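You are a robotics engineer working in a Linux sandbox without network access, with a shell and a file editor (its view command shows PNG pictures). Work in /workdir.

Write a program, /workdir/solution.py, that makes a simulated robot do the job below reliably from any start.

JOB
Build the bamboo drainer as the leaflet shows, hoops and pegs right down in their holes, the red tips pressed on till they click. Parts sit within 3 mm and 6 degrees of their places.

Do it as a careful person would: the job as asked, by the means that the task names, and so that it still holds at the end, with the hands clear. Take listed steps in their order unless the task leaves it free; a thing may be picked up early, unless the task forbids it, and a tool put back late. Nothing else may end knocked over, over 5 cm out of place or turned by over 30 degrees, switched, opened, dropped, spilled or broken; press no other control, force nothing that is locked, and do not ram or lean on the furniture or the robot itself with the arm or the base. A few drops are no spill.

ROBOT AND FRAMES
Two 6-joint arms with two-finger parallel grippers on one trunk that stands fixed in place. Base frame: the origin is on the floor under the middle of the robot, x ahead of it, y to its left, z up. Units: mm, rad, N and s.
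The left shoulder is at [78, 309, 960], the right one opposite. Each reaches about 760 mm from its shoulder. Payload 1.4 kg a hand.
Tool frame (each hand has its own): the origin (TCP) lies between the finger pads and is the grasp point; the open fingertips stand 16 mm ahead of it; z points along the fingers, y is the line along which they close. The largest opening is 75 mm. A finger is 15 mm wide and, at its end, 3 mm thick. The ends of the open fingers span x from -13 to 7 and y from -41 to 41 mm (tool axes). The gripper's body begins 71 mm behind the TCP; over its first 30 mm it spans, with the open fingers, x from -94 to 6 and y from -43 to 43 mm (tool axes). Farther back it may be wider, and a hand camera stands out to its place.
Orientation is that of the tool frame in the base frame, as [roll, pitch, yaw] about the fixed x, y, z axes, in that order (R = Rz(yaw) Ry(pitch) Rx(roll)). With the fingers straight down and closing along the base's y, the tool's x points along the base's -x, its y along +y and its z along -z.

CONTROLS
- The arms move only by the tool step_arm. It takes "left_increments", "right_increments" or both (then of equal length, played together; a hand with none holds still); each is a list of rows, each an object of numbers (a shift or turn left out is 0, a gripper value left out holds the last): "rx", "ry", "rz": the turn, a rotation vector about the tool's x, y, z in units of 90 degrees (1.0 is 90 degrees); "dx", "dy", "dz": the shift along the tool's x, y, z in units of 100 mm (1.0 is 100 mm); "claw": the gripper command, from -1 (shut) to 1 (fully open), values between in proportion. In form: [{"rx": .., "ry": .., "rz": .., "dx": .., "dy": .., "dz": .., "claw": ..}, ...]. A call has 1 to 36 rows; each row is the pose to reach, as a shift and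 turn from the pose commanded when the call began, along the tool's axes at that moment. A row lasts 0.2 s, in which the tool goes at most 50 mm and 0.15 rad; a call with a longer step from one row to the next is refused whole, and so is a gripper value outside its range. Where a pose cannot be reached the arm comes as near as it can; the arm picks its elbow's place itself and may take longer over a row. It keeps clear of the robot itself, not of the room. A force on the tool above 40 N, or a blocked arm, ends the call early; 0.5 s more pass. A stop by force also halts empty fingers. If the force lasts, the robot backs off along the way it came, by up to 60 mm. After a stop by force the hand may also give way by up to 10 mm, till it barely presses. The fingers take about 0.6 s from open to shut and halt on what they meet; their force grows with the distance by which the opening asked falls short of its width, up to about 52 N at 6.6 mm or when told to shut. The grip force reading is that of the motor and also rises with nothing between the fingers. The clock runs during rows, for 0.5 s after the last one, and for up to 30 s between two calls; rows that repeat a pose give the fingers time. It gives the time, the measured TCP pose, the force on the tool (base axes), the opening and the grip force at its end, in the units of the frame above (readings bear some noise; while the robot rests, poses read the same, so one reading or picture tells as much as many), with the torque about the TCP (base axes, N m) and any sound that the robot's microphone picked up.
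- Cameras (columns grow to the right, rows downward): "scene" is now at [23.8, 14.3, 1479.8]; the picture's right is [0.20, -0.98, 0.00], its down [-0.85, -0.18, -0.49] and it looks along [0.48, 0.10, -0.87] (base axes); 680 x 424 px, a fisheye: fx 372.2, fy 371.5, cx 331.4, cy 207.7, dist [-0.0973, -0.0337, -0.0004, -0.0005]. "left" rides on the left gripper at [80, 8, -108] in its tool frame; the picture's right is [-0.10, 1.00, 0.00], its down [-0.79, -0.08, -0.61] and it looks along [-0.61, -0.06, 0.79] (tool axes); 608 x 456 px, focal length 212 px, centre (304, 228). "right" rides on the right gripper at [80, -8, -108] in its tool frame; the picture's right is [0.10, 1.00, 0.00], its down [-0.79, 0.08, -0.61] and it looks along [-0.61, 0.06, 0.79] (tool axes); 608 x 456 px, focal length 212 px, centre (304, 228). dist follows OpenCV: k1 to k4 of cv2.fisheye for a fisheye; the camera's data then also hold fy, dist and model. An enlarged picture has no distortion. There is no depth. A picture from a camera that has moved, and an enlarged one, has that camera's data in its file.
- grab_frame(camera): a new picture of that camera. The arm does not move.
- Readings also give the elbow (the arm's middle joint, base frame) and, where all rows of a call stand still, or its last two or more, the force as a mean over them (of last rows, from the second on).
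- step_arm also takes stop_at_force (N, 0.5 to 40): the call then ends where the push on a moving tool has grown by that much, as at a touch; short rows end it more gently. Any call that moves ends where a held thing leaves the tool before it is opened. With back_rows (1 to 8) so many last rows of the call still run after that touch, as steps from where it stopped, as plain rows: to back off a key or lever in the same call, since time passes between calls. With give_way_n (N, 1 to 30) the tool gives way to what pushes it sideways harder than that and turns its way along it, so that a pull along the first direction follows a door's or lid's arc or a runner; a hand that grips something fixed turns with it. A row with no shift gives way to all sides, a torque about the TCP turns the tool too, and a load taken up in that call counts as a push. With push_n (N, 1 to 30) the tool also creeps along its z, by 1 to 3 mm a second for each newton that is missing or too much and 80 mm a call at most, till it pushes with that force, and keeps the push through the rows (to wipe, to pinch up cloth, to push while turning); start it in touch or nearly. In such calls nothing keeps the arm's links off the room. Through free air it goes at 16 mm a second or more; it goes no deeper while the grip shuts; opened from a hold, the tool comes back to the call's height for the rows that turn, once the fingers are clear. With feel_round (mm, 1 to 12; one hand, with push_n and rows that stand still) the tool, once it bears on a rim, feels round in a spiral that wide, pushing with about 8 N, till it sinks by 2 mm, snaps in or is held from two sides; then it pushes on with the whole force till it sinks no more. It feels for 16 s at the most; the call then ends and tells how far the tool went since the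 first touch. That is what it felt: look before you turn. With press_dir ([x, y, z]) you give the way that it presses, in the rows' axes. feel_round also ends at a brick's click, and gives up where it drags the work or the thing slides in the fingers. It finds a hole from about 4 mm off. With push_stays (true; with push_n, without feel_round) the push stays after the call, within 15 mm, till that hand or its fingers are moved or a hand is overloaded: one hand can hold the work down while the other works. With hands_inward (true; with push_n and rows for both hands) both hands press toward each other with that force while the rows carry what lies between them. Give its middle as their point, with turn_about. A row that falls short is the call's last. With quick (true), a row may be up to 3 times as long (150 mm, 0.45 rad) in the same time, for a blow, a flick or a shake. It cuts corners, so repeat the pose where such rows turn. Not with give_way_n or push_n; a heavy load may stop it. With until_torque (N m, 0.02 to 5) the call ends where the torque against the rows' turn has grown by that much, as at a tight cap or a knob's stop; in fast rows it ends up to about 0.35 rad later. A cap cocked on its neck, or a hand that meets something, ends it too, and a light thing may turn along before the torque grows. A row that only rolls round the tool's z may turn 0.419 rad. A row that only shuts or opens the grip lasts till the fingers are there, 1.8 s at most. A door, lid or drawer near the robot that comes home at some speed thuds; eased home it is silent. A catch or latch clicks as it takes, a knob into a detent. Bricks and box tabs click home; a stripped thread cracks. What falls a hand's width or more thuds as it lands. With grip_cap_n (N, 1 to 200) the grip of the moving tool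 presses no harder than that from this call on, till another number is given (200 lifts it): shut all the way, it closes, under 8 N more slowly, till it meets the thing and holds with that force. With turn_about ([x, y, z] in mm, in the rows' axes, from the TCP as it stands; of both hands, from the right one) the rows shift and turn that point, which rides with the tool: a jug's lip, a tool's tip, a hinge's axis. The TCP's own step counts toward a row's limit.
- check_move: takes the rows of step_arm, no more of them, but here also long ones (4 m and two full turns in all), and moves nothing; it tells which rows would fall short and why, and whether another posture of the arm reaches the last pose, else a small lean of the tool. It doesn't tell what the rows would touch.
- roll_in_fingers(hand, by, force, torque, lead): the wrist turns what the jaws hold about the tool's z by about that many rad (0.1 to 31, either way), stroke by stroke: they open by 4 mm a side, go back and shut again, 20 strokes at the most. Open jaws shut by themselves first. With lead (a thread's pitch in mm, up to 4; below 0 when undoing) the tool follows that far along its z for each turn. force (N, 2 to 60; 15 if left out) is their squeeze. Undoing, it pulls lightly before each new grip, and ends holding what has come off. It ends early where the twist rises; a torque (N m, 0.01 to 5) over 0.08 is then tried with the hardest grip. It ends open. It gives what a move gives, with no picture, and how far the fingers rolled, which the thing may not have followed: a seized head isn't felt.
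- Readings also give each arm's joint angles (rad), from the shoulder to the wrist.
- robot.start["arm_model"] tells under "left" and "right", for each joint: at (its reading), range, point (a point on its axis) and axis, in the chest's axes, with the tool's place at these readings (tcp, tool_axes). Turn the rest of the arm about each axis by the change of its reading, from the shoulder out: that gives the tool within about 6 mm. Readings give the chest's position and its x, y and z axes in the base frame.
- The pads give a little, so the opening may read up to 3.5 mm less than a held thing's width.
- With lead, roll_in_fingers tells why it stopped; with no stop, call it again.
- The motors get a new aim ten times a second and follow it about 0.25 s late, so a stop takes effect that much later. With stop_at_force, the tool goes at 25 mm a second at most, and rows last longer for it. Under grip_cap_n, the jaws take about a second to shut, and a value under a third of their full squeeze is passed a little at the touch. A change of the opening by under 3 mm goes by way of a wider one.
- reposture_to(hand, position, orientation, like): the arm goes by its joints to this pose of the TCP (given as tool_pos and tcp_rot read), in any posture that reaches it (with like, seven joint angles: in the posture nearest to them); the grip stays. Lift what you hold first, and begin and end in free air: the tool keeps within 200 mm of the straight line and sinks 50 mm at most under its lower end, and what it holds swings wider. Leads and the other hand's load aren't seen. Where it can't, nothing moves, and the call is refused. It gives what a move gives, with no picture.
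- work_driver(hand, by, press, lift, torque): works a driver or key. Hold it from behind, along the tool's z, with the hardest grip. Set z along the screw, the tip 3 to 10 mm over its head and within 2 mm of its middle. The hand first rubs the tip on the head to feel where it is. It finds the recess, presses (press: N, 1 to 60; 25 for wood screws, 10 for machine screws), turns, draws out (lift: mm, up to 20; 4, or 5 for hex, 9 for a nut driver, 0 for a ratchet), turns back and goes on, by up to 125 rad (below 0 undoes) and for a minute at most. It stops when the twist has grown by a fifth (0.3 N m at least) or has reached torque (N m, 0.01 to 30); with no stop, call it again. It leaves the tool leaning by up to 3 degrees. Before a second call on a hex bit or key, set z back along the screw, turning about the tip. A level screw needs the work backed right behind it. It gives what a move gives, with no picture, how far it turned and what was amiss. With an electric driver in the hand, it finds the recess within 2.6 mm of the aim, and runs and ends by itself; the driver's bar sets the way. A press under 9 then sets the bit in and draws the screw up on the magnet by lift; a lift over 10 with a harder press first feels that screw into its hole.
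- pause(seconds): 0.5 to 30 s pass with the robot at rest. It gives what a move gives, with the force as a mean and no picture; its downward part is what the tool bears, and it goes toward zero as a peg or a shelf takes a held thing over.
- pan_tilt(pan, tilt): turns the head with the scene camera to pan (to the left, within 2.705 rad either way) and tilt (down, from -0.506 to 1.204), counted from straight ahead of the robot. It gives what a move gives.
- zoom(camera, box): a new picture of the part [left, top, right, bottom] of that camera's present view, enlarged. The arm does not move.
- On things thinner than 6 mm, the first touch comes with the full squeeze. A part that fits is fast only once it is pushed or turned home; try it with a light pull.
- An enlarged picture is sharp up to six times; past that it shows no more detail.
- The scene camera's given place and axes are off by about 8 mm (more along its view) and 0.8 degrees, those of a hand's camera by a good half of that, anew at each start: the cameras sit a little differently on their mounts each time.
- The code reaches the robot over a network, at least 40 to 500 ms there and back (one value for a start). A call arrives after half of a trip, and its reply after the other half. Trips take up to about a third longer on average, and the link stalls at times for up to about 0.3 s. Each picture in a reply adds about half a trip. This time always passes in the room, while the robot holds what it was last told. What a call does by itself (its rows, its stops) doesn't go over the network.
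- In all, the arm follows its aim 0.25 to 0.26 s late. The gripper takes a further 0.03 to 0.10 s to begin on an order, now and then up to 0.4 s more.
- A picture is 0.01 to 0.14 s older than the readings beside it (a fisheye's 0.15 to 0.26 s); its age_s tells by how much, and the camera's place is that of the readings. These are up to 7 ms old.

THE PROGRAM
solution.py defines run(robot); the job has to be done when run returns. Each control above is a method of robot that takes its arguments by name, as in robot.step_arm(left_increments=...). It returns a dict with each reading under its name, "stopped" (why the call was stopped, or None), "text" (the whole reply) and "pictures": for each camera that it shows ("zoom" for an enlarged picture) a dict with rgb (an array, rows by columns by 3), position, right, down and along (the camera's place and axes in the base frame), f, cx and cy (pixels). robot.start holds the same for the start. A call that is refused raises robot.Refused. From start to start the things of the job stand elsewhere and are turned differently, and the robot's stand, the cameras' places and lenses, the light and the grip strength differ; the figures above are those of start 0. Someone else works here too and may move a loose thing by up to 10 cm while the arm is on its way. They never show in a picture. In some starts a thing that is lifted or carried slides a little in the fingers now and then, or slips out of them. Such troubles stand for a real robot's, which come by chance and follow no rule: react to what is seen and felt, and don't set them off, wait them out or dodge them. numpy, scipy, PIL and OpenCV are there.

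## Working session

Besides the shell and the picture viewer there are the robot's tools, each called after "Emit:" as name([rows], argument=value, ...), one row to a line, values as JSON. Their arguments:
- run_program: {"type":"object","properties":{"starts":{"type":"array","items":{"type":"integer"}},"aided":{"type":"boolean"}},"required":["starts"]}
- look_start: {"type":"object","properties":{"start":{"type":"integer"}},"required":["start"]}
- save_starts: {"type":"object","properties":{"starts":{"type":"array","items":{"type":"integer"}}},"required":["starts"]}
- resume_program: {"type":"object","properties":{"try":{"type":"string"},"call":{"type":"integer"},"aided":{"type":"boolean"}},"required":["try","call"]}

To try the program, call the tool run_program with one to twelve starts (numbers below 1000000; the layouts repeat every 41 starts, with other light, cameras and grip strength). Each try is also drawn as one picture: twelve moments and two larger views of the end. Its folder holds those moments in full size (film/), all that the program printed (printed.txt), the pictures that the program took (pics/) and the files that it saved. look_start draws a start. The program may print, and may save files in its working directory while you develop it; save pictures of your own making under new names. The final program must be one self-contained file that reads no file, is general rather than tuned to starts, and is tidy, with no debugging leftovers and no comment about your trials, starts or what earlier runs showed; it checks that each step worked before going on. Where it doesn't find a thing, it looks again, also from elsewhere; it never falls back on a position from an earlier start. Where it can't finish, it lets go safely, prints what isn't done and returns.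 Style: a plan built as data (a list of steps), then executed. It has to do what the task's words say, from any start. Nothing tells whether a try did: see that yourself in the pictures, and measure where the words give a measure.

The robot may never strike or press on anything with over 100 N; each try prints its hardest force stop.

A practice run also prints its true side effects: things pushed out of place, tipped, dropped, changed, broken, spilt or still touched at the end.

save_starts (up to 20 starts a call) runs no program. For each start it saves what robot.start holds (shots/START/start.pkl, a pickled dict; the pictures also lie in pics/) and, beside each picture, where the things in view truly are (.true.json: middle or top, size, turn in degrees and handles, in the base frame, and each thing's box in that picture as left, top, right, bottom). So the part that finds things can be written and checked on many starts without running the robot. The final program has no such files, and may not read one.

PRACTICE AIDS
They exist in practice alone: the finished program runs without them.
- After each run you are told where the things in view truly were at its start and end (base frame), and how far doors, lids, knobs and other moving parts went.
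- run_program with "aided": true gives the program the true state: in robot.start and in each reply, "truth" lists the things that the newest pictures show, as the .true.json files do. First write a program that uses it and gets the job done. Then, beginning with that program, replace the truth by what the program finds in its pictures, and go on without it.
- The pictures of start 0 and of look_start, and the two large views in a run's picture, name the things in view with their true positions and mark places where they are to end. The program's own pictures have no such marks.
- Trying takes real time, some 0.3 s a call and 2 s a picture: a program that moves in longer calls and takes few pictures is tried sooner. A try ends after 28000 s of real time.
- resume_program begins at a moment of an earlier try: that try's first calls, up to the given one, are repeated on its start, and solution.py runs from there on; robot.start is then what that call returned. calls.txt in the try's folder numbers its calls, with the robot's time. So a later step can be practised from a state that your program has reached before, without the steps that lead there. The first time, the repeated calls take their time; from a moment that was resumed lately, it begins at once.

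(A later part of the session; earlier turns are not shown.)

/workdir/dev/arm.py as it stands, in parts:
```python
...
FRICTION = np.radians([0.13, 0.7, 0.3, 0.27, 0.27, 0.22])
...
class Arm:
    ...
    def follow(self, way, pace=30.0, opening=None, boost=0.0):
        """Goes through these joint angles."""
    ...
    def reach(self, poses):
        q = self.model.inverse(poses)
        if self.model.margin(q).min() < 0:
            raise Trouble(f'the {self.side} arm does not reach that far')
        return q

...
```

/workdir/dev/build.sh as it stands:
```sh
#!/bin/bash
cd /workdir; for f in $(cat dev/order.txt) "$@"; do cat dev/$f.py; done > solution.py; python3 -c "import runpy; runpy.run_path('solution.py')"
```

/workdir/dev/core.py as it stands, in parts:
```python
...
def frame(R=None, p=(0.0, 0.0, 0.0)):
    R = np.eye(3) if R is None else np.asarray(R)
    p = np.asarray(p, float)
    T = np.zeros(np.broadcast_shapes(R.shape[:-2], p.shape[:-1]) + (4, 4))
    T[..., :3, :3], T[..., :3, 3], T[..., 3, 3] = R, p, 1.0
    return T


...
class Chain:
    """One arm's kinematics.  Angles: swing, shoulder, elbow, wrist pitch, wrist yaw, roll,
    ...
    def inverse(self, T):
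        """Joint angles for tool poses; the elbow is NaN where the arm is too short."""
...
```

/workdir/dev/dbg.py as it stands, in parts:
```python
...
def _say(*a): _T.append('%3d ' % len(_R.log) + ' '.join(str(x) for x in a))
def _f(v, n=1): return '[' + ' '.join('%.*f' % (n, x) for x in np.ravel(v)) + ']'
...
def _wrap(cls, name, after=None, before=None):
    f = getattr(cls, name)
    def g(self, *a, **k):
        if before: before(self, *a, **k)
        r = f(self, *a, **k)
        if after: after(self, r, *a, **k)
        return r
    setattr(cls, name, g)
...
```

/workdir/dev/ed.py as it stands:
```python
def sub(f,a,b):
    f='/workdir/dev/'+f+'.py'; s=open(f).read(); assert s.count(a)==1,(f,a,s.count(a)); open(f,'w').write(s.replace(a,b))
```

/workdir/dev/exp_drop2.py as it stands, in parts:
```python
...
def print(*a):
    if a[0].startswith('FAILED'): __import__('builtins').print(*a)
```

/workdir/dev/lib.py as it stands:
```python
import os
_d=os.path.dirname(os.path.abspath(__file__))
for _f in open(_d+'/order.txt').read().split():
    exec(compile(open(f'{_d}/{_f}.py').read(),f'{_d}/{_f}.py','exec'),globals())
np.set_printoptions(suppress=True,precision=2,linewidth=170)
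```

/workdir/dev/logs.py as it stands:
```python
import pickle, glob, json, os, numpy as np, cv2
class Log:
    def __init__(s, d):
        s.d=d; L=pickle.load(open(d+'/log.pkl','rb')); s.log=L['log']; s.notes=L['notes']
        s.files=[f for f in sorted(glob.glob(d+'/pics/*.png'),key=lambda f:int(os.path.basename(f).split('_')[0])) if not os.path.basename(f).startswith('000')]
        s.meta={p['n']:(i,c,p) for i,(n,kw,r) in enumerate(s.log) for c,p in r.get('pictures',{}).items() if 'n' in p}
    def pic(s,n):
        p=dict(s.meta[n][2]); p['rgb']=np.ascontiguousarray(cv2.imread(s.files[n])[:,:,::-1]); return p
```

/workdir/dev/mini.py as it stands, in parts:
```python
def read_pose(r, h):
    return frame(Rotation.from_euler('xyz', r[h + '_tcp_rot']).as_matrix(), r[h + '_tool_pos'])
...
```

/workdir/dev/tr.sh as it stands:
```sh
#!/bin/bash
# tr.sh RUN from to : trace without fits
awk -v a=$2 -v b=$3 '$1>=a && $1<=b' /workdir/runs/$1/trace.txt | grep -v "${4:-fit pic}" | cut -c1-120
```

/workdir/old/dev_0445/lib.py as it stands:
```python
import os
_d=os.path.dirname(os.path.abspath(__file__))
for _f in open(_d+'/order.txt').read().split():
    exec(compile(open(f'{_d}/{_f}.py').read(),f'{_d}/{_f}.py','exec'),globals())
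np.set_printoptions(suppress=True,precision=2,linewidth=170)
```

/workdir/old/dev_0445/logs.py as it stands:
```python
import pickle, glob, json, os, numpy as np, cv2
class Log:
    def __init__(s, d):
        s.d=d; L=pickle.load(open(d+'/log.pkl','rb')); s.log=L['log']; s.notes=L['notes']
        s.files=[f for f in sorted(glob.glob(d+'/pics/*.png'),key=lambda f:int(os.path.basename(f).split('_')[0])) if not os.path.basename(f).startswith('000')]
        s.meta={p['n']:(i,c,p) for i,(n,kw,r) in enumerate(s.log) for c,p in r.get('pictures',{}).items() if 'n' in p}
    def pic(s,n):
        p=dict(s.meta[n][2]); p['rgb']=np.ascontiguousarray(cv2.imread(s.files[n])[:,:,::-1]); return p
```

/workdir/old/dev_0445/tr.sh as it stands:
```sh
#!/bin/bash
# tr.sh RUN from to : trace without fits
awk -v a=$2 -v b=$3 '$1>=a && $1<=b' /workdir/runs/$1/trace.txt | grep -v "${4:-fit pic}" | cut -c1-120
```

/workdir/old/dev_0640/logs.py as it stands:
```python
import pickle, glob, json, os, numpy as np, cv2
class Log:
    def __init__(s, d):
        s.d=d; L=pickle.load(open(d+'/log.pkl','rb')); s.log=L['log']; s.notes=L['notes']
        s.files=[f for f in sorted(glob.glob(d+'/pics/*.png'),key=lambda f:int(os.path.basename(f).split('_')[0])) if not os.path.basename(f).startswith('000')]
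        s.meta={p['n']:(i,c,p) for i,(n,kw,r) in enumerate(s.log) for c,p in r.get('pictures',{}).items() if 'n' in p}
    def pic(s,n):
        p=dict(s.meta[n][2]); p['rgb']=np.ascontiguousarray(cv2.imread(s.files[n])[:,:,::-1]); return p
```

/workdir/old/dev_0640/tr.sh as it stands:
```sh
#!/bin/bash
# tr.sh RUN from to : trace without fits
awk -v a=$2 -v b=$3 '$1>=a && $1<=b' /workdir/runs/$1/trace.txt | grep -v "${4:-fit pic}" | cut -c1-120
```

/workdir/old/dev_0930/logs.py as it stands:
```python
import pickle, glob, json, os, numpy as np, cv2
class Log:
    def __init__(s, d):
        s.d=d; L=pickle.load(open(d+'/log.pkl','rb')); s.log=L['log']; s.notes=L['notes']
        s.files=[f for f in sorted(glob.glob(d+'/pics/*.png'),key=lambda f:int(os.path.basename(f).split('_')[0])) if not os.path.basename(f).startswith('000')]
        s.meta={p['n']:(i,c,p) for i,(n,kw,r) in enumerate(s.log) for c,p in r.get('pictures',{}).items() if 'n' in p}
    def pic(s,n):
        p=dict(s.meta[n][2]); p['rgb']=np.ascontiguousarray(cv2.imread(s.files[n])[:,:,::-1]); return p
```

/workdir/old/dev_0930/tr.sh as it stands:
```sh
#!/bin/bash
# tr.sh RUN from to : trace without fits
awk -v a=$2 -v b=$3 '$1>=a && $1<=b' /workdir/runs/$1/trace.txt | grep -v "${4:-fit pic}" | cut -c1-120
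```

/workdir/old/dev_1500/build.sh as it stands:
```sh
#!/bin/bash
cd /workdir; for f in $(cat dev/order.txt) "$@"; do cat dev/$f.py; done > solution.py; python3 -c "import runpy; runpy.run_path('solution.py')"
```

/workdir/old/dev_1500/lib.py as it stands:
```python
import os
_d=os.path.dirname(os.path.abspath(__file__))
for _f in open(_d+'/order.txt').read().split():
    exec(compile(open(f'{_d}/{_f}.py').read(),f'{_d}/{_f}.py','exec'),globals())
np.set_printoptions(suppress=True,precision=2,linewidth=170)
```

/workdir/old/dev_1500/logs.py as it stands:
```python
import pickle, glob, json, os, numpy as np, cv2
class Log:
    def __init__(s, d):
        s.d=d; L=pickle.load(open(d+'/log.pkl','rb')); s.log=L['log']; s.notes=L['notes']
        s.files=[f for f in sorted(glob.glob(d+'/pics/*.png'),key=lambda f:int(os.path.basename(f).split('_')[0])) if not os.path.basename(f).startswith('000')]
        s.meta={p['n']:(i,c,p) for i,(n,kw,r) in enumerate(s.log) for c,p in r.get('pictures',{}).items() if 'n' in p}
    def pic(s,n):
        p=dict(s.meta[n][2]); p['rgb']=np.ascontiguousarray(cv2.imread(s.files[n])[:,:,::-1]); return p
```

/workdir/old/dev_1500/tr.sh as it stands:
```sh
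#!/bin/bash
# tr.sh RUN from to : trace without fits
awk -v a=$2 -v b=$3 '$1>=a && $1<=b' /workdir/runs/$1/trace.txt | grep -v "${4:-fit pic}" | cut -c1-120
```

```bash
cd /workdir && cat > dev/lag.py <<'E'
import sys; sys.path.insert(0,'dev')
from lib import *
from logs import Log
np.set_printoptions(precision=1,suppress=True,linewidth=200,floatmode='fixed',sign=' ')
def series(run, side):
    L=Log('runs/'+run); st=L.log[0][2]
    ch=Chain(st['arm_model'][side],np.array(st['chest position']))
    cmd=read_pose(st,side); out=[]; q0=ch.inverse(cmd); a0=q0
    for i,(n,kw,r) in enumerate(L.log):
        if n!='step_arm' or side+'_increments' not in kw or side+'_tool_pos' not in r: continue
        w=kw[side+'_increments'][-1]
        D=frame(Rotation.from_rotvec(np.array([w['rx'],w['ry'],w['rz']])*np.pi/2).as_matrix(),np.array([w['dx'],w['dy'],w['dz']])*100)
        cmd=cmd@D; q=ch.inverse(read_pose(r,side))
        if r['stopped']: cmd=read_pose(r,side)
        a=ch.inverse(cmd); out.append((i,len(kw[side+'_increments']),q,a-q,q-q0,a-a0,r['time'])); q0,a0=q,a
    return out
if __name__=='__main__':
    for i,n,q,lag,dq,da,t in series(sys.argv[1],sys.argv[2]):
        if int(sys.argv[3])<=i<=int(sys.argv[4]): print(i,'%2d'%n,'q',np.degrees(q[1:4]),'lag',np.degrees(lag[:5]),'dq',np.degrees(dq[1:4]),'daim',np.degrees(da[1:4]))
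E
python3 dev/lag.py 030_start53 left 425 476
```

```text
427 23 q [ 42.5 -31.5 -27.1] lag [ -1.2   8.6 -18.7  13.6   2.4] dq [ 57.7 -24.5 -13.5] daim [ 59.2 -24.0 -11.3]
429  7 q [ 47.0 -31.6 -27.0] lag [ -0.6   6.2 -13.6  11.5   1.7] dq [ 4.5 -0.1  0.1] daim [ 2.1  5.0 -1.9]
431  3 q [ 46.9 -29.7 -26.5] lag [ -0.6   4.2 -14.2  12.3   1.7] dq [-0.1  1.9  0.4] daim [-2.1  1.2  1.2]
432  3 q [ 46.0 -29.6 -26.9] lag [ -0.6   4.1 -14.1  11.9   1.8] dq [-1.0  0.1 -0.4] daim [-1.1  0.2 -0.7]
433  6 q [ 47.0 -27.0 -33.2] lag [ -0.4   4.9 -11.3  10.7   1.7] dq [ 1.0  2.6 -6.3] daim [ 1.8  5.3 -7.5]
434  3 q [ 47.8 -26.9 -33.1] lag [ -0.6   4.1 -10.2  10.5   2.5] dq [ 0.8  0.1  0.1] daim [-0.0  1.3 -0.1]
435  2 q [ 47.6 -25.8 -33.4] lag [ -0.6   2.4 -10.7  10.7   2.4] dq [-0.2  1.1 -0.2] daim [-1.9  0.6 -0.0]
436  2 q [ 46.9 -25.6 -33.4] lag [ -0.6   2.3 -10.4  10.5   1.8] dq [-0.7  0.1  0.0] daim [-0.7  0.4 -0.2]
437  4 q [ 46.3 -24.6 -33.8] lag [ -0.6   2.9 -11.4  11.0   1.8] dq [-0.6  1.0 -0.4] daim [ 0.0  0.0  0.0]
438 10 q [ 44.4 -27.8 -28.2] lag [ -0.7   4.1 -15.3  12.8   1.9] dq [-1.9 -3.3  5.6] daim [-0.7 -7.1  7.4]
439 10 q [ 35.0 -36.2 -21.7] lag [ -1.3  13.3 -31.3  19.6   2.8] dq [-9.4 -8.4  6.5] daim [ -0.2 -24.4  13.2]
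441 23 q [ 38.5 -37.3 -26.7] lag [ -1.1  14.7 -30.2  18.9   1.4] dq [ 3.5 -1.1 -4.9] daim [ 4.8  0.0 -5.6]
443  5 q [ 40.4 -37.4 -30.9] lag [ -1.1  13.6 -27.8  18.0   1.2] dq [ 1.9 -0.1 -4.2] daim [ 0.8  2.3 -5.2]
444  3 q [ 40.3 -36.9 -31.7] lag [ -1.0  11.4 -27.0  16.8   1.2] dq [-0.0  0.5 -0.8] daim [-2.3  1.3 -2.0]
445  2 q [ 38.7 -36.0 -32.9] lag [ -1.0  12.0 -27.4  17.5   1.4] dq [-1.7  0.8 -1.2] daim [-1.0  0.5 -0.5]
446  3 q [ 38.7 -35.8 -33.3] lag [ -1.0  11.8 -26.6  17.2   1.2] dq [ 0.0  0.3 -0.5] daim [-0.2  1.0 -0.8]
447  3 q [ 38.5 -35.8 -33.4] lag [ -0.8  11.5 -26.4  16.9   1.4] dq [-0.2 -0.0 -0.0] daim [-0.5  0.2 -0.3]
449  3 q [ 38.0 -35.0 -34.0] lag [ -0.8  11.8 -27.4  17.6   1.4] dq [-0.5  0.8 -0.6] daim [-0.2 -0.2  0.0]
450  3 q [ 38.2 -35.2 -33.8] lag [ -0.8  11.6 -26.4  16.9   1.4] dq [ 0.1 -0.2  0.2] daim [-0.1  0.7 -0.5]
451  3 q [ 37.8 -35.2 -33.9] lag [ -0.8  11.6 -26.6  17.1   1.5] dq [-0.3 -0.0 -0.1] daim [-0.3 -0.2  0.1]
452  4 q [ 38.2 -35.5 -33.8] lag [ -0.7  12.8 -26.2  16.9   1.9] dq [ 0.3 -0.3  0.1] daim [ 1.5  0.1 -0.1]
453  4 q [ 38.0 -35.7 -33.8] lag [ -0.7  11.6 -26.2  17.1   1.3] dq [-0.2 -0.2 -0.0] daim [-1.3 -0.2  0.1]
455  4 q [ 37.7 -35.6 -33.8] lag [ -0.7  12.0 -26.4  17.1   1.6] dq [-0.3  0.1  0.0] daim [ 0.0 -0.0  0.0]
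456  4 q [ 38.6 -36.0 -33.6] lag [ -0.7  12.7 -25.8  16.9   2.1] dq [ 0.9 -0.4  0.1] daim [ 1.6  0.2 -0.1]
457  4 q [ 38.2 -35.5 -33.9] lag [ -0.6  11.6 -26.7  17.3   1.7] dq [-0.4  0.5 -0.2] daim [-1.4 -0.4  0.2]
458  4 q [ 37.9 -35.3 -33.9] lag [ -0.7  11.8 -26.6  17.1   1.6] dq [-0.4  0.2 -0.0] daim [-0.2  0.4 -0.2]
459  4 q [ 37.9 -35.4 -34.0] lag [ -0.7  12.9 -26.3  17.1   1.8] dq [ 0.0 -0.1 -0.1] daim [ 1.2  0.2 -0.1]
461  4 q [ 38.1 -36.0 -33.8] lag [ -0.6  12.8 -25.7  16.9   1.3] dq [ 0.2 -0.6  0.2] daim [-0.0 -0.0  0.0]
462  4 q [ 38.1 -36.1 -33.8] lag [ -0.6  12.7 -25.9  17.1   1.6] dq [ 0.1 -0.1  0.0] daim [-0.0 -0.3  0.2]
463  4 q [ 37.9 -35.5 -34.1] lag [ -0.8  12.9 -26.6  17.5   2.0] dq [-0.2  0.6 -0.4] daim [-0.0 -0.1  0.0]
464  4 q [ 38.0 -35.5 -34.1] lag [ -0.7  12.9 -26.1  17.1   2.0] dq [ 0.0 -0.1  0.0] daim [ 0.0  0.4 -0.3]
465  4 q [ 38.1 -35.0 -34.4] lag [ -0.8  12.8 -26.6  17.5   1.4] dq [ 0.1  0.5 -0.4] daim [ 0.0 -0.1  0.0]
467  4 q [ 38.1 -35.3 -34.3] lag [ -0.8  11.6 -25.7  16.8   1.4] dq [-0.0 -0.3  0.2] daim [-1.2  0.6 -0.6]
468  4 q [ 38.2 -35.3 -34.2] lag [ -0.8  12.9 -25.8  16.8   1.5] dq [ 0.2  0.0  0.1] daim [ 1.4 -0.1  0.1]
469  4 q [ 38.1 -34.8 -34.6] lag [ -0.9  11.6 -26.4  17.2   2.1] dq [-0.1  0.5 -0.4] daim [-1.4 -0.0  0.0]
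470  4 q [ 38.0 -34.8 -34.7] lag [ -0.8  11.5 -26.1  17.0   2.0] dq [-0.0  0.0 -0.1] daim [-0.1  0.4 -0.3]
471 36 q [ 37.8 -32.1 -38.2] lag [ -0.9   9.0 -21.7  15.2   1.8] dq [-0.2  2.6 -3.5] daim [-2.7  7.0 -5.3]
472  9 q [ 37.8 -32.0 -38.3] lag [ -0.8   9.0 -20.8  14.7   2.0] dq [-0.0  0.1 -0.1] daim [-0.1  1.1 -0.6]
473  2 q [ 37.7 -33.4 -35.3] lag [ -0.9  11.6 -25.4  16.9   1.8] dq [-0.1 -1.4  3.0] daim [ 2.6 -6.0  5.2]
474  3 q [ 37.6 -35.0 -34.3] lag [ -0.9  13.3 -29.2  19.0   1.8] dq [-0.1 -1.5  1.0] daim [ 1.6 -5.4  3.0]
475  3 q [ 37.3 -35.0 -33.0] lag [ -0.8  11.1 -26.1  17.7   1.8] dq [-0.4  0.0  1.3] daim [-2.6  3.2  0.1]
476  3 q [ 36.0 -34.2 -33.2] lag [ -1.0  11.5 -26.2  17.1   1.4] dq [-1.3  0.8 -0.2] daim [-0.9  0.6 -0.8]
```

```bash
cd /workdir && python3 - <<'E'
import sys; sys.path.insert(0,'dev')
from lag import *
prev=None
for i,n,q,lag,dq,da,t in series('030_start53','left'):
    if i<440 and (prev is None or np.abs(lag-prev).max()>np.radians(3)): print(i,'%2d'%n,'q',np.degrees(q[1:4]),'lag',np.degrees(lag[:6]),'dq',np.degrees(dq[1:4]))
    prev=lag
E
grep '!!' runs/030_start53/trace.txt | head -20 | cut -c1-200
```

```text
1 16 q [-14.6  -8.0 -11.6] lag [ 0.3 -0.4 -0.9 -0.1 -0.2 -0.8] dq [-20.6 -12.3  -1.1]
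148  5 q [ 68.0 -42.2 -87.6] lag [ 0.1  1.8  0.9  3.3  0.4  0.3] dq [ 0.2 -0.1  0.2]
150  6 q [ 67.8 -42.0 -87.9] lag [ 0.1  0.2  0.1 -0.4 -0.4 -0.2] dq [-0.2  0.1 -0.2]
188  6 q [ 68.8 -38.2 -94.1] lag [ 0.2  3.8  1.7  5.3  0.6  0.4] dq [ 0.3  0.8 -2.2]
190 12 q [ 68.4 -38.1 -94.2] lag [ 0.0 -0.3 -0.6  0.9  0.2 -0.2] dq [-0.5 -0.1  0.3]
197  6 q [ 65.7 -37.4 -92.7] lag [ 0.0  2.5 -0.7 -0.9  0.6 -0.3] dq [  6.7 -13.3   5.3]
205  7 q [  59.9  -20.5 -109.1] lag [ 0.0 -0.5 -4.2  8.6  0.6  0.7] dq [ -8.4  20.2 -15.4]
208 36 q [-14.2  -0.3 -17.7] lag [ -7.2   4.0 -15.4  11.0   7.0  -4.3] dq [-68.4  20.1  84.8]
228 20 q [ 44.5 -31.0 -16.3] lag [ -1.7   5.3 -14.6  11.6   3.1  -2.0] dq [ 62.5 -31.9  -3.0]
230  7 q [ 47.5 -27.9 -19.6] lag [-0.9  2.4 -9.0  9.1  2.5 -0.9] dq [ 3.0  3.1 -3.3]
247 14 q [ 37.8 -28.3 -14.3] lag [ -1.7   3.8 -16.9  12.1   3.0  -1.2] dq [ -6.4 -10.5  12.6]
248 20 q [-16.1  -6.5 -13.6] lag [ -8.7   5.6 -18.3  11.4   8.2  -4.8] dq [-53.9  21.8   0.7]
252 36 q [ 32.0 -33.2 -20.6] lag [ -1.1  15.2 -30.7  18.4   2.1   0.0] dq [ 48.1 -26.7  -7.0]
256 36 q [ -0.9 -19.6 -16.4] lag [ -6.2   7.9 -22.6  14.2   6.6  -3.7] dq [-43.6  17.8   4.8]
258 19 q [ 42.4 -38.2 -19.4] lag [ -2.1  11.2 -26.7  17.2   3.4  -1.7] dq [ 50.6 -22.0  -3.7]
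259 18 q [ 60.4 -46.8 -15.1] lag [-1.3  5.9 -9.1  9.5  4.2 -1.3] dq [18.1 -8.6  4.3]
260  9 q [ 62.5 -47.4 -14.6] lag [-1.2  5.6 -4.5 10.7  7.2 -0.4] dq [ 2.1 -0.6  0.6]
263  4 q [ 67.4 -45.8 -12.3] lag [-0.9  2.4 -7.9 10.1  3.8 -0.5] dq [ 3.7  3.7  0.7]
264  6 q [ 70.1 -51.7 -12.5] lag [ -0.6   3.1 -13.0  10.4   3.5  -0.8] dq [ 2.7 -5.9 -0.3]
265 17 q [ 50.0 -41.3 -17.7] lag [ -1.2   6.6 -21.4  15.5   3.0  -1.1] dq [-20.2  10.5  -5.1]
266 20 q [-14.2 -10.6 -14.6] lag [ -8.4   6.5 -19.4  12.4   8.1  -4.2] dq [-64.2  30.7   3.0]
271 21 q [ 40.2 -26.7 -36.9] lag [ -1.6   5.7 -14.5  11.5   3.4  -0.6] dq [ 54.4 -16.1 -22.3]
273  8 q [ 41.7 -20.4 -41.9] lag [-0.9  2.8 -9.0  9.3  2.8 -0.3] dq [ 1.5  6.3 -5.0]
284 11 q [ 41.5 -13.6 -48.4] lag [-0.9  0.0 -9.2 10.0  2.8  0.0] dq [-3.5 -2.3  6.0]
285 10 q [ 37.9 -30.9 -26.4] lag [ -1.5   5.9 -18.9  13.9   3.2  -0.6] dq [ -3.6 -17.3  22.0]
287 13 q [ 40.3 -37.3 -24.4] lag [ -1.3  14.5 -30.2  19.2   1.9  -0.2] dq [ 2.4 -6.4  2.0]
289  9 q [ 52.7 -40.4 -32.7] lag [ -0.8   9.5 -20.1  13.9   1.5  -0.5] dq [12.3 -3.1 -8.3]
291  4 q [ 52.1 -33.1 -40.2] lag [ -0.5   5.6 -13.5  11.3   1.1  -0.2] dq [-0.6  7.3 -7.5]
377  4 q [ 49.9 -25.2 -46.1] lag [ -0.4   4.0 -10.6  10.1   1.2  -0.1] dq [-0.2 -0.8  1.8]
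401  8 q [ 42.7 -28.8 -35.2] lag [ -0.5   6.4 -16.7  13.3   1.4  -0.0] dq [-3.0 -5.6  9.6]
402 28 q [-15.1  -6.6 -13.9] lag [ -8.2   5.7 -18.1  11.8   7.8  -4.8] dq [-57.8  22.2  21.3]
406 24 q [ 35.7 -18.5 -47.6] lag [ -1.4   5.3 -12.9  10.3   2.3   0.4] dq [ 50.8 -11.9 -33.6]
408  7 q [ 36.9 -12.9 -52.3] lag [-1.0  3.0 -8.2  9.1  2.4  0.1] dq [ 1.1  5.6 -4.7]
421 24 q [-15.8  -3.9 -13.6] lag [ -7.9   4.8 -16.9  11.4   7.8  -5.6] dq [-50.0  14.2  30.4]
427 23 q [ 42.5 -31.5 -27.1] lag [ -1.2   8.6 -18.7  13.6   2.4  -1.3] dq [ 57.7 -24.5 -13.5]
429  7 q [ 47.0 -31.6 -27.0] lag [ -0.6   6.2 -13.6  11.5   1.7  -0.7] dq [ 4.5 -0.1  0.1]
438 10 q [ 44.4 -27.8 -28.2] lag [ -0.7   4.1 -15.3  12.8   1.9  -0.5] dq [-1.9 -3.3  5.6]
439 10 q [ 35.0 -36.2 -21.7] lag [ -1.3  13.3 -31.3  19.6   2.8  -1.0] dq [-9.4 -8.4  6.5]
```

```bash
cd /workdir && python3 dev/lag.py 030_start53 left 196 210; python3 - <<'E'
import sys; sys.path.insert(0,'dev')
from logs import Log
L=Log('runs/030_start53')
for i in range(203,210):
    n,kw,r=L.log[i]
    print(i,n,r.get('stopped'),r.get('time'),r.get('left_force'),r.get('left_tool_pos'),r.get('left_elbow'),[l for l in r.get('text','').split('\n') if l and not l.startswith(('left','right','time','chest','head'))])
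E
sed -n 205,211p runs/030_start53/calls.txt | cut -c1-200
```

```text
197  6 q [ 65.7 -37.4 -92.7] lag [ 0.0  2.5 -0.7 -0.9  0.6] dq [  6.7 -13.3   5.3] daim [ 10.5 -14.6   5.3]
198  5 q [ 68.1 -38.9 -96.4] lag [-0.1  2.0  0.3  1.7  0.7] dq [ 2.4 -1.5 -3.7] daim [ 1.9 -0.4 -1.1]
199  6 q [ 68.3 -39.5 -96.0] lag [-0.1  1.8  0.5  3.0  1.3] dq [ 0.2 -0.5  0.4] daim [-0.0 -0.3  1.6]
200  6 q [ 68.3 -39.8 -95.5] lag [ 0.0  1.7  0.3  3.1  1.1] dq [ 0.1 -0.3  0.5] daim [-0.0 -0.5  0.6]
201  6 q [ 68.3 -40.1 -94.8] lag [ 0.0  1.8  0.3  3.0  1.0] dq [-0.0 -0.3  0.7] daim [-0.0 -0.3  0.5]
202  6 q [ 68.4 -40.6 -94.0] lag [-0.0  1.7  0.5  2.7  0.5] dq [ 0.1 -0.5  0.8] daim [-0.0 -0.3  0.6]
203  4 q [ 68.4 -40.5 -92.4] lag [ 0.1  1.6  0.5  1.1  0.4] dq [ 0.0  0.1  1.6] daim [ 0.0  0.0  0.0]
204  4 q [ 68.3 -40.7 -93.6] lag [-0.0  1.7  0.6  2.3  0.8] dq [-0.1 -0.2 -1.2] daim [ 0.0  0.0  0.0]
205  7 q [  59.9  -20.5 -109.1] lag [ 0.0 -0.5 -4.2  8.6  0.6] dq [ -8.4  20.2 -15.4] daim [-10.7  15.4  -9.1]
207  7 q [  54.2  -20.5 -102.5] lag [ 0.0  0.5 -7.1  9.5  0.6] dq [-5.7  0.1  6.6] daim [-4.6 -2.9  7.5]
208 36 q [-14.2  -0.3 -17.7] lag [ -7.2   4.0 -15.4  11.0   7.0] dq [-68.4  20.1  84.8] daim [-65.0  11.9  86.3]
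209  6 q [-18.1   0.9 -13.3] lag [ -8.1   4.3 -16.0  11.2   7.3] dq [-3.8  1.2  4.3] daim [-3.6  0.6  4.5]
203 step_arm None 394.0 [-2.7, 3.7, 2.1] [557.8, -220.7, 880.6] [257.4, 122.9, 1057.4] []
204 step_arm None 395.6 [-0.5, -0.2, 0.2] [559.7, -222.9, 888.0] [254.5, 121.5, 1060.7] []
205 step_arm None 397.6 [4.2, -3.9, -2.1] [542.5, -200.9, 888.2] [242.2, 131.2, 1094.0] []
206 zoom None None None None None ['1.69 times; it has an f, cx and cy of its own']
207 step_arm None 399.8 [3.0, -2.0, -2.0] [538.5, -196.0, 929.3] [235.4, 142.9, 1115.6] []
208 step_arm None 407.6 [2.0, 0.3, 1.7] [249.8, 489.6, 1109.6] [30.2, 267.3, 1217.1] []
209 step_arm None 409.3 [1.5, 0.7, 0.8] [211.2, 485.2, 1112.0] [23.7, 248.3, 1210.3] []
205 397.6 s step_arm
206 397.6 s zoom
207 399.8 s step_arm
208 407.6 s step_arm
209 409.3 s step_arm
210 409.4 s zoom
211 409.6 s zoom
```

```bash
cd /workdir && python3 - <<'E'
import sys,glob,os; sys.path.insert(0,'dev')
from lag import *
for d in sorted(glob.glob('runs/02[6-9]_*')+glob.glob('runs/030*')):
    row=[]
    for side in 'left','right':
        try: S=series(os.path.basename(d),side)
        except Exception as e: print(d,e); continue
        lags=np.array([np.degrees(lag) for i,n,q,lag,dq,da,t in S if np.abs(dq).max()>0.3 and n<36])
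        if len(lags): row.append(np.nanmax(np.abs(lags),0))
    print(os.path.basename(d),*row)
E
```

```text
026_start10 [ 0.5  1.4  1.5  1.5  0.9  0.7] [ 0.5  1.5  1.9  1.2  0.9  0.8]
026_start12 [ 2.3  3.0  3.7  3.1  1.6  1.4] [ 1.1  3.3  4.1  1.8  1.0  1.0]
027_start1 [ 0.5  1.6  1.7  1.3  0.7  0.8] [ 0.4  1.5  1.8  1.3  1.0  0.6]
027_start11 [ 0.7  1.5  1.4  1.0  0.8  0.7] [ 2.4  2.9  5.8  3.5  2.5  1.2]
027_start13 [ 0.4  1.4  2.1  2.3  0.8  0.8] [ 0.7  2.7  4.2  2.3  0.8  0.8]
027_start14 [ 0.4  1.6  1.8  2.2  0.8  0.8] [ 2.0  2.6  2.9  2.3  2.0  1.1]
027_start15 [ 0.5  2.0  2.3  1.3  0.9  0.9] [ 0.5  1.5  1.9  1.1  0.9  0.9]
027_start17 [ 0.5  1.3  1.2  1.2  0.8  0.8] [ 0.6  1.5  1.3  1.1  0.8  0.9]
027_start18 [ 0.4  1.4  1.8  1.2  0.9  0.8] [ 0.6  1.7  1.5  1.3  0.9  0.9]
027_start19 [ 0.6  1.9  1.5  1.5  0.7  0.8] [ 0.9  2.3  2.3  1.6  0.8  0.9]
027_start2 [ 0.7  1.1  1.3  1.2  0.9  0.7] [ 0.7  1.8  2.6  1.8  0.6  0.7]
027_start6 [ 0.4  1.6  1.7  1.0  0.9  0.7] [ 0.6  1.6  1.1  1.3  0.9  0.8]
028_start13 [ 0.5  1.6  1.4  1.6  0.8  0.9] [ 0.5  1.7  2.8  1.8  0.6  0.8]
028_start41 [ 0.7  2.8  2.8  2.6  0.8  0.7] [ 0.7  1.3  1.4  1.1  1.1  0.7]
028_start44 [ 0.6  1.3  2.6  1.4  0.7  0.6] [ 0.6  1.3  1.4  1.1  0.9  0.7]
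028_start45 [ 0.6  1.2  1.6  1.1  0.6  0.9] [ 0.5  1.5  2.1  1.7  0.9  0.7]
028_start46 [ 0.8  1.3  1.3  1.2  1.0  0.8] [ 1.0  1.5  1.8  1.2  0.9  1.0]
028_start48 [ 0.5  1.5  4.5  2.7  0.8  0.7] [ 0.7  1.3  1.9  1.2  0.8  0.6]
028_start49 [ 0.6  1.3  1.7  1.1  0.8  0.7] [ 0.5  1.4  1.6  1.3  0.9  0.7]
028_start50 [ 1.0  1.1  1.4  1.4  0.8  0.8] [ 0.7  1.6  2.0  1.4  1.1  0.9]
028_start55 [ 0.5  1.4  2.5  1.1  0.8  0.8] [ 0.4  2.3  1.5  0.9  0.6  0.8]
028_start57 [ 0.6  1.4  2.3  1.1  1.0  0.6] [ 0.6  1.3  1.0  1.2  0.8  0.6]
028_start58 [ 0.4  1.4  1.4  1.2  0.6  0.7] [ 0.8  1.3  1.5  1.4  0.7  0.8]
028_start59 [ 0.6  2.3  3.9  1.6  1.0  0.9] [ 0.7  1.4  2.0  1.5  0.8  0.8]
029_start42 [  4.2   6.3  11.3   7.9   3.8   3.2] [ 0.5  1.2  1.4  0.8  0.9  0.5]
029_start43 [ 0.8  1.2  1.4  1.4  1.0  1.1] [ 1.0  1.0  0.9  0.6  0.7  0.9]
029_start46 [ 0.9  1.2  1.1  1.0  0.9  0.8] [ 0.5  0.9  1.0  0.7  1.0  0.7]
029_start47 [ 0.4  1.3  1.8  1.4  0.9  0.7] [ 0.4  1.2  1.7  1.3  0.8  0.8]
029_start51 [ 0.7  1.6  1.6  1.1  0.8  0.7] [ 0.7  1.7  1.2  1.0  1.0  0.8]
029_start55 [ 0.5  1.4  1.2  1.0  0.9  0.6] [ 0.5  1.1  0.7  1.1  0.8  0.8]
030_start52 [ 0.7  1.2  1.5  1.7  1.0  0.8] [ 0.5  1.4  1.7  1.3  0.7  0.7]
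030_start53 [  8.7  15.6  31.6  19.7   8.2   5.6] [ 0.6  1.7  2.2  1.4  0.9  0.9]
030_start54 [ 3.8  4.7  7.1  4.5  4.0  2.0] [ 0.8  2.1  4.7  2.8  1.0  1.0]
030_start56 [ 0.4  1.2  1.1  1.0  1.2  0.8] [ 0.6  1.4  1.8  1.1  1.0  0.8]
```

```bash
cat /tmp/synth0.txt | tail -25; echo; tail -25 /tmp/synth15.txt
```

```text
0 0 [507. -82.] 87 [] 6s
0 1 [500. -41.] -91 [] 8s
0 2 [485. -80.] -90 [] 11s
0 3 [474. -84.] 90 [] 8s
1 0 [514.  -3.] 50 [] 6s
1 1 [505.  14.] -138 [] 8s
1 2 [489. -13.] -44 [] 8s
1 3 [495.  20.] 143 [] 12s
2 0 [421.  29.] -177 [] 12s
2 1 [453. -13.] 8 [] 5s
2 2 [458. -18.] 180 [] 11s
2 3 [409.  -0.] -4 [] 9s
3 0 [470.   9.] -113 [] 8s
3 1 [507.   3.] 77 [] 11s

0 0 [484. -72.] 98 [] 8s
0 1 [527. -82.] -79 ['low hoop cost 6.4 lean 42', 'divider cost 7.5 lean 65'] 7s
0 2 [489. -46.] -87 [] 9s
0 3 [486. -45.] 85 [] 7s
1 0 [459.   7.] 50 [] 7s
1 1 [479.  17.] -144 [] 9s
1 2 [488.  -7.] -38 [] 8s
1 3 [468. -14.] 144 [] 12s
2 0 [443.  -6.] -172 [] 12s
2 1 [447. -21.] 3 [] 5s
2 2 [437.  -6.] -177 [] 12s
2 3 [403.  -9.] 0 [] 9s
3 0 [508. -19.] -112 [] 7s
3 1 [493. -23.] 79 [] 10s
```

```bash
cd /workdir/dev && python3 - <<'E'
from ed import sub
sub('arm', """SLACK = 2.5 * FRICTION    # no joint that is held back is driven harder than by so much more lag
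""", """SLACK = 2.5 * FRICTION    # no joint that is held back is driven harder than by so much more lag
MOST_SAG = np.radians(2.5)
""")
sub('arm', """    def go(self, poses, pace=20.0):
        \"\"\"Takes the tool through these poses, to one in free air.\"\"\"
        if len(poses):
            self.follow(self.reach(poses), pace)
            self.sag = self.strain
""", """    def note_sag(self):
        \"\"\"In free air, more strain than the arm's weight can cause means that the robot has changed its aim.\"\"\"
        if np.abs(self.strain).max() > MOST_SAG:
            self.aim = self.aim - self.strain
        self.sag = self.strain

    def go(self, poses, pace=20.0):
        \"\"\"Takes the tool through these poses, to one in free air.\"\"\"
        if len(poses):
            self.follow(self.reach(poses), pace)
            self.note_sag()
""")
sub('arm', """        self.follow(way, 36.0, opening)
        self.sag = self.strain
""", """        self.follow(way, 36.0, opening)
        self.note_sag()
""")
E
cat >> dbg.py <<'E'
_wrap(Arm, 'note_sag', before=lambda a: np.abs(a.strain).max() > MOST_SAG and _say('  REBASE', _f(np.degrees(a.strain))))
E
cd .. && bash dev/build.sh rec dbg && cat dev/sum.py
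```

```text
import sys,re,glob
for d in sorted(glob.glob('/workdir/runs/'+sys.argv[1]+'*')):
    out=[]; L=open(d+'/trace.txt').read().split('\n')
    for l in L:
        if 'TAKE' in l: out.append('\n  '+l.split()[0]+' '+l.split('TAKE')[1].split('[')[0].strip()+':')
        elif ' enter' in l: out.append('e'+l.split('lean')[1].split()[0])
        elif 'SEEN' in l:
            v=re.findall(r'-?\d+\.\d',l); out.append('(%s|%s,%s)'%(v[2],v[3],v[4]) if v else '(None)')
        elif 'SLID' in l or 'UPRIGHT' in l or 'WHOLE' in l or 'SEARCH' in l or 'PUT BACK' in l: out.append(' '.join(l.split()))
        elif '!!' in l: out.append(l.split()[0]+l.split('!!')[1][:150])
        elif 'retreat' in l and 'Trouble' in l: out.append(l.split()[0]+' T:'+l.split('Trouble:')[1])
    txt=' '.join(out)
    if len(sys.argv)>2: txt='\n'.join(x for x in txt.split('\n') if re.search(r" T:|SLID|WHOLE|SEARCH|None|\['|e\d+ .*e\d+ .*e\d+",x.replace("['heard: snap'] None","")))
    print(d.split('/')[-1],txt)
    if any('Traceback' in l for l in L): print('   ',' / '.join(x.strip() for x in L[-6:]))
```

```bash
cd /workdir && bash dev/tr.sh 030_start52 85 160 | grep -v slack | head -70
```

```text
 87 TAKE tall hoop [411 311 800] lean 7 left 
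 91   settle True [0.5 -0.0 -0.6][0.1 -0.1 -0.3]
 92   settle True [0.6 -1.0 1.0][0.1 0.2 -0.1]
 93   opening 4.6 grip 51.0
 95  retreat DROP tall hoop high [408 310 808]
 96   opening 16.2 grip 0.2
 97   opening 0.0 grip 35.4
 97  retreat Trouble: the held thing has left the tool
 98   opening 24.2 grip 0.2
105  SEARCH tall hoop 130.0 Bench [408 258 757][-0.0 -1.0 -0.3]
105 TAKE tall hoop [408 258 757] lean 30 left TUMBLED [-0.0 -1.0 -0.3]
112   settle True [1.7 -1.5 1.4][0.4 -0.2 -0.3]
118   settle False [0.2 -3.3 3.0][-0.7 -0.1 -0.4]
119   opening 0.0 grip 38.7
119  retreat Trouble: the fingers closed to 0 mm on the tall hoop
120   opening 23.5 grip 0.0
130  SEARCH tall hoop 130.0 Bench [399 260 759][-0.1 -1.0 -0.3]
130 TAKE tall hoop [399 260 759] lean 30 left TUMBLED [-0.1 -1.0 -0.3]
138   settle True [-1.0 1.7 -0.2][0.3 -0.6 -0.4]
144   settle False [0.2 -1.6 0.5][-0.1 -0.7 -0.5]
145   opening 0.1 grip 39.7
145  retreat Trouble: the fingers closed to 0 mm on the tall hoop
146   opening 23.7 grip 0.0
154 TAKE tall hoop [401 261 759] lean 31 left TUMBLED [-0.1 -1.0 -0.3]
```

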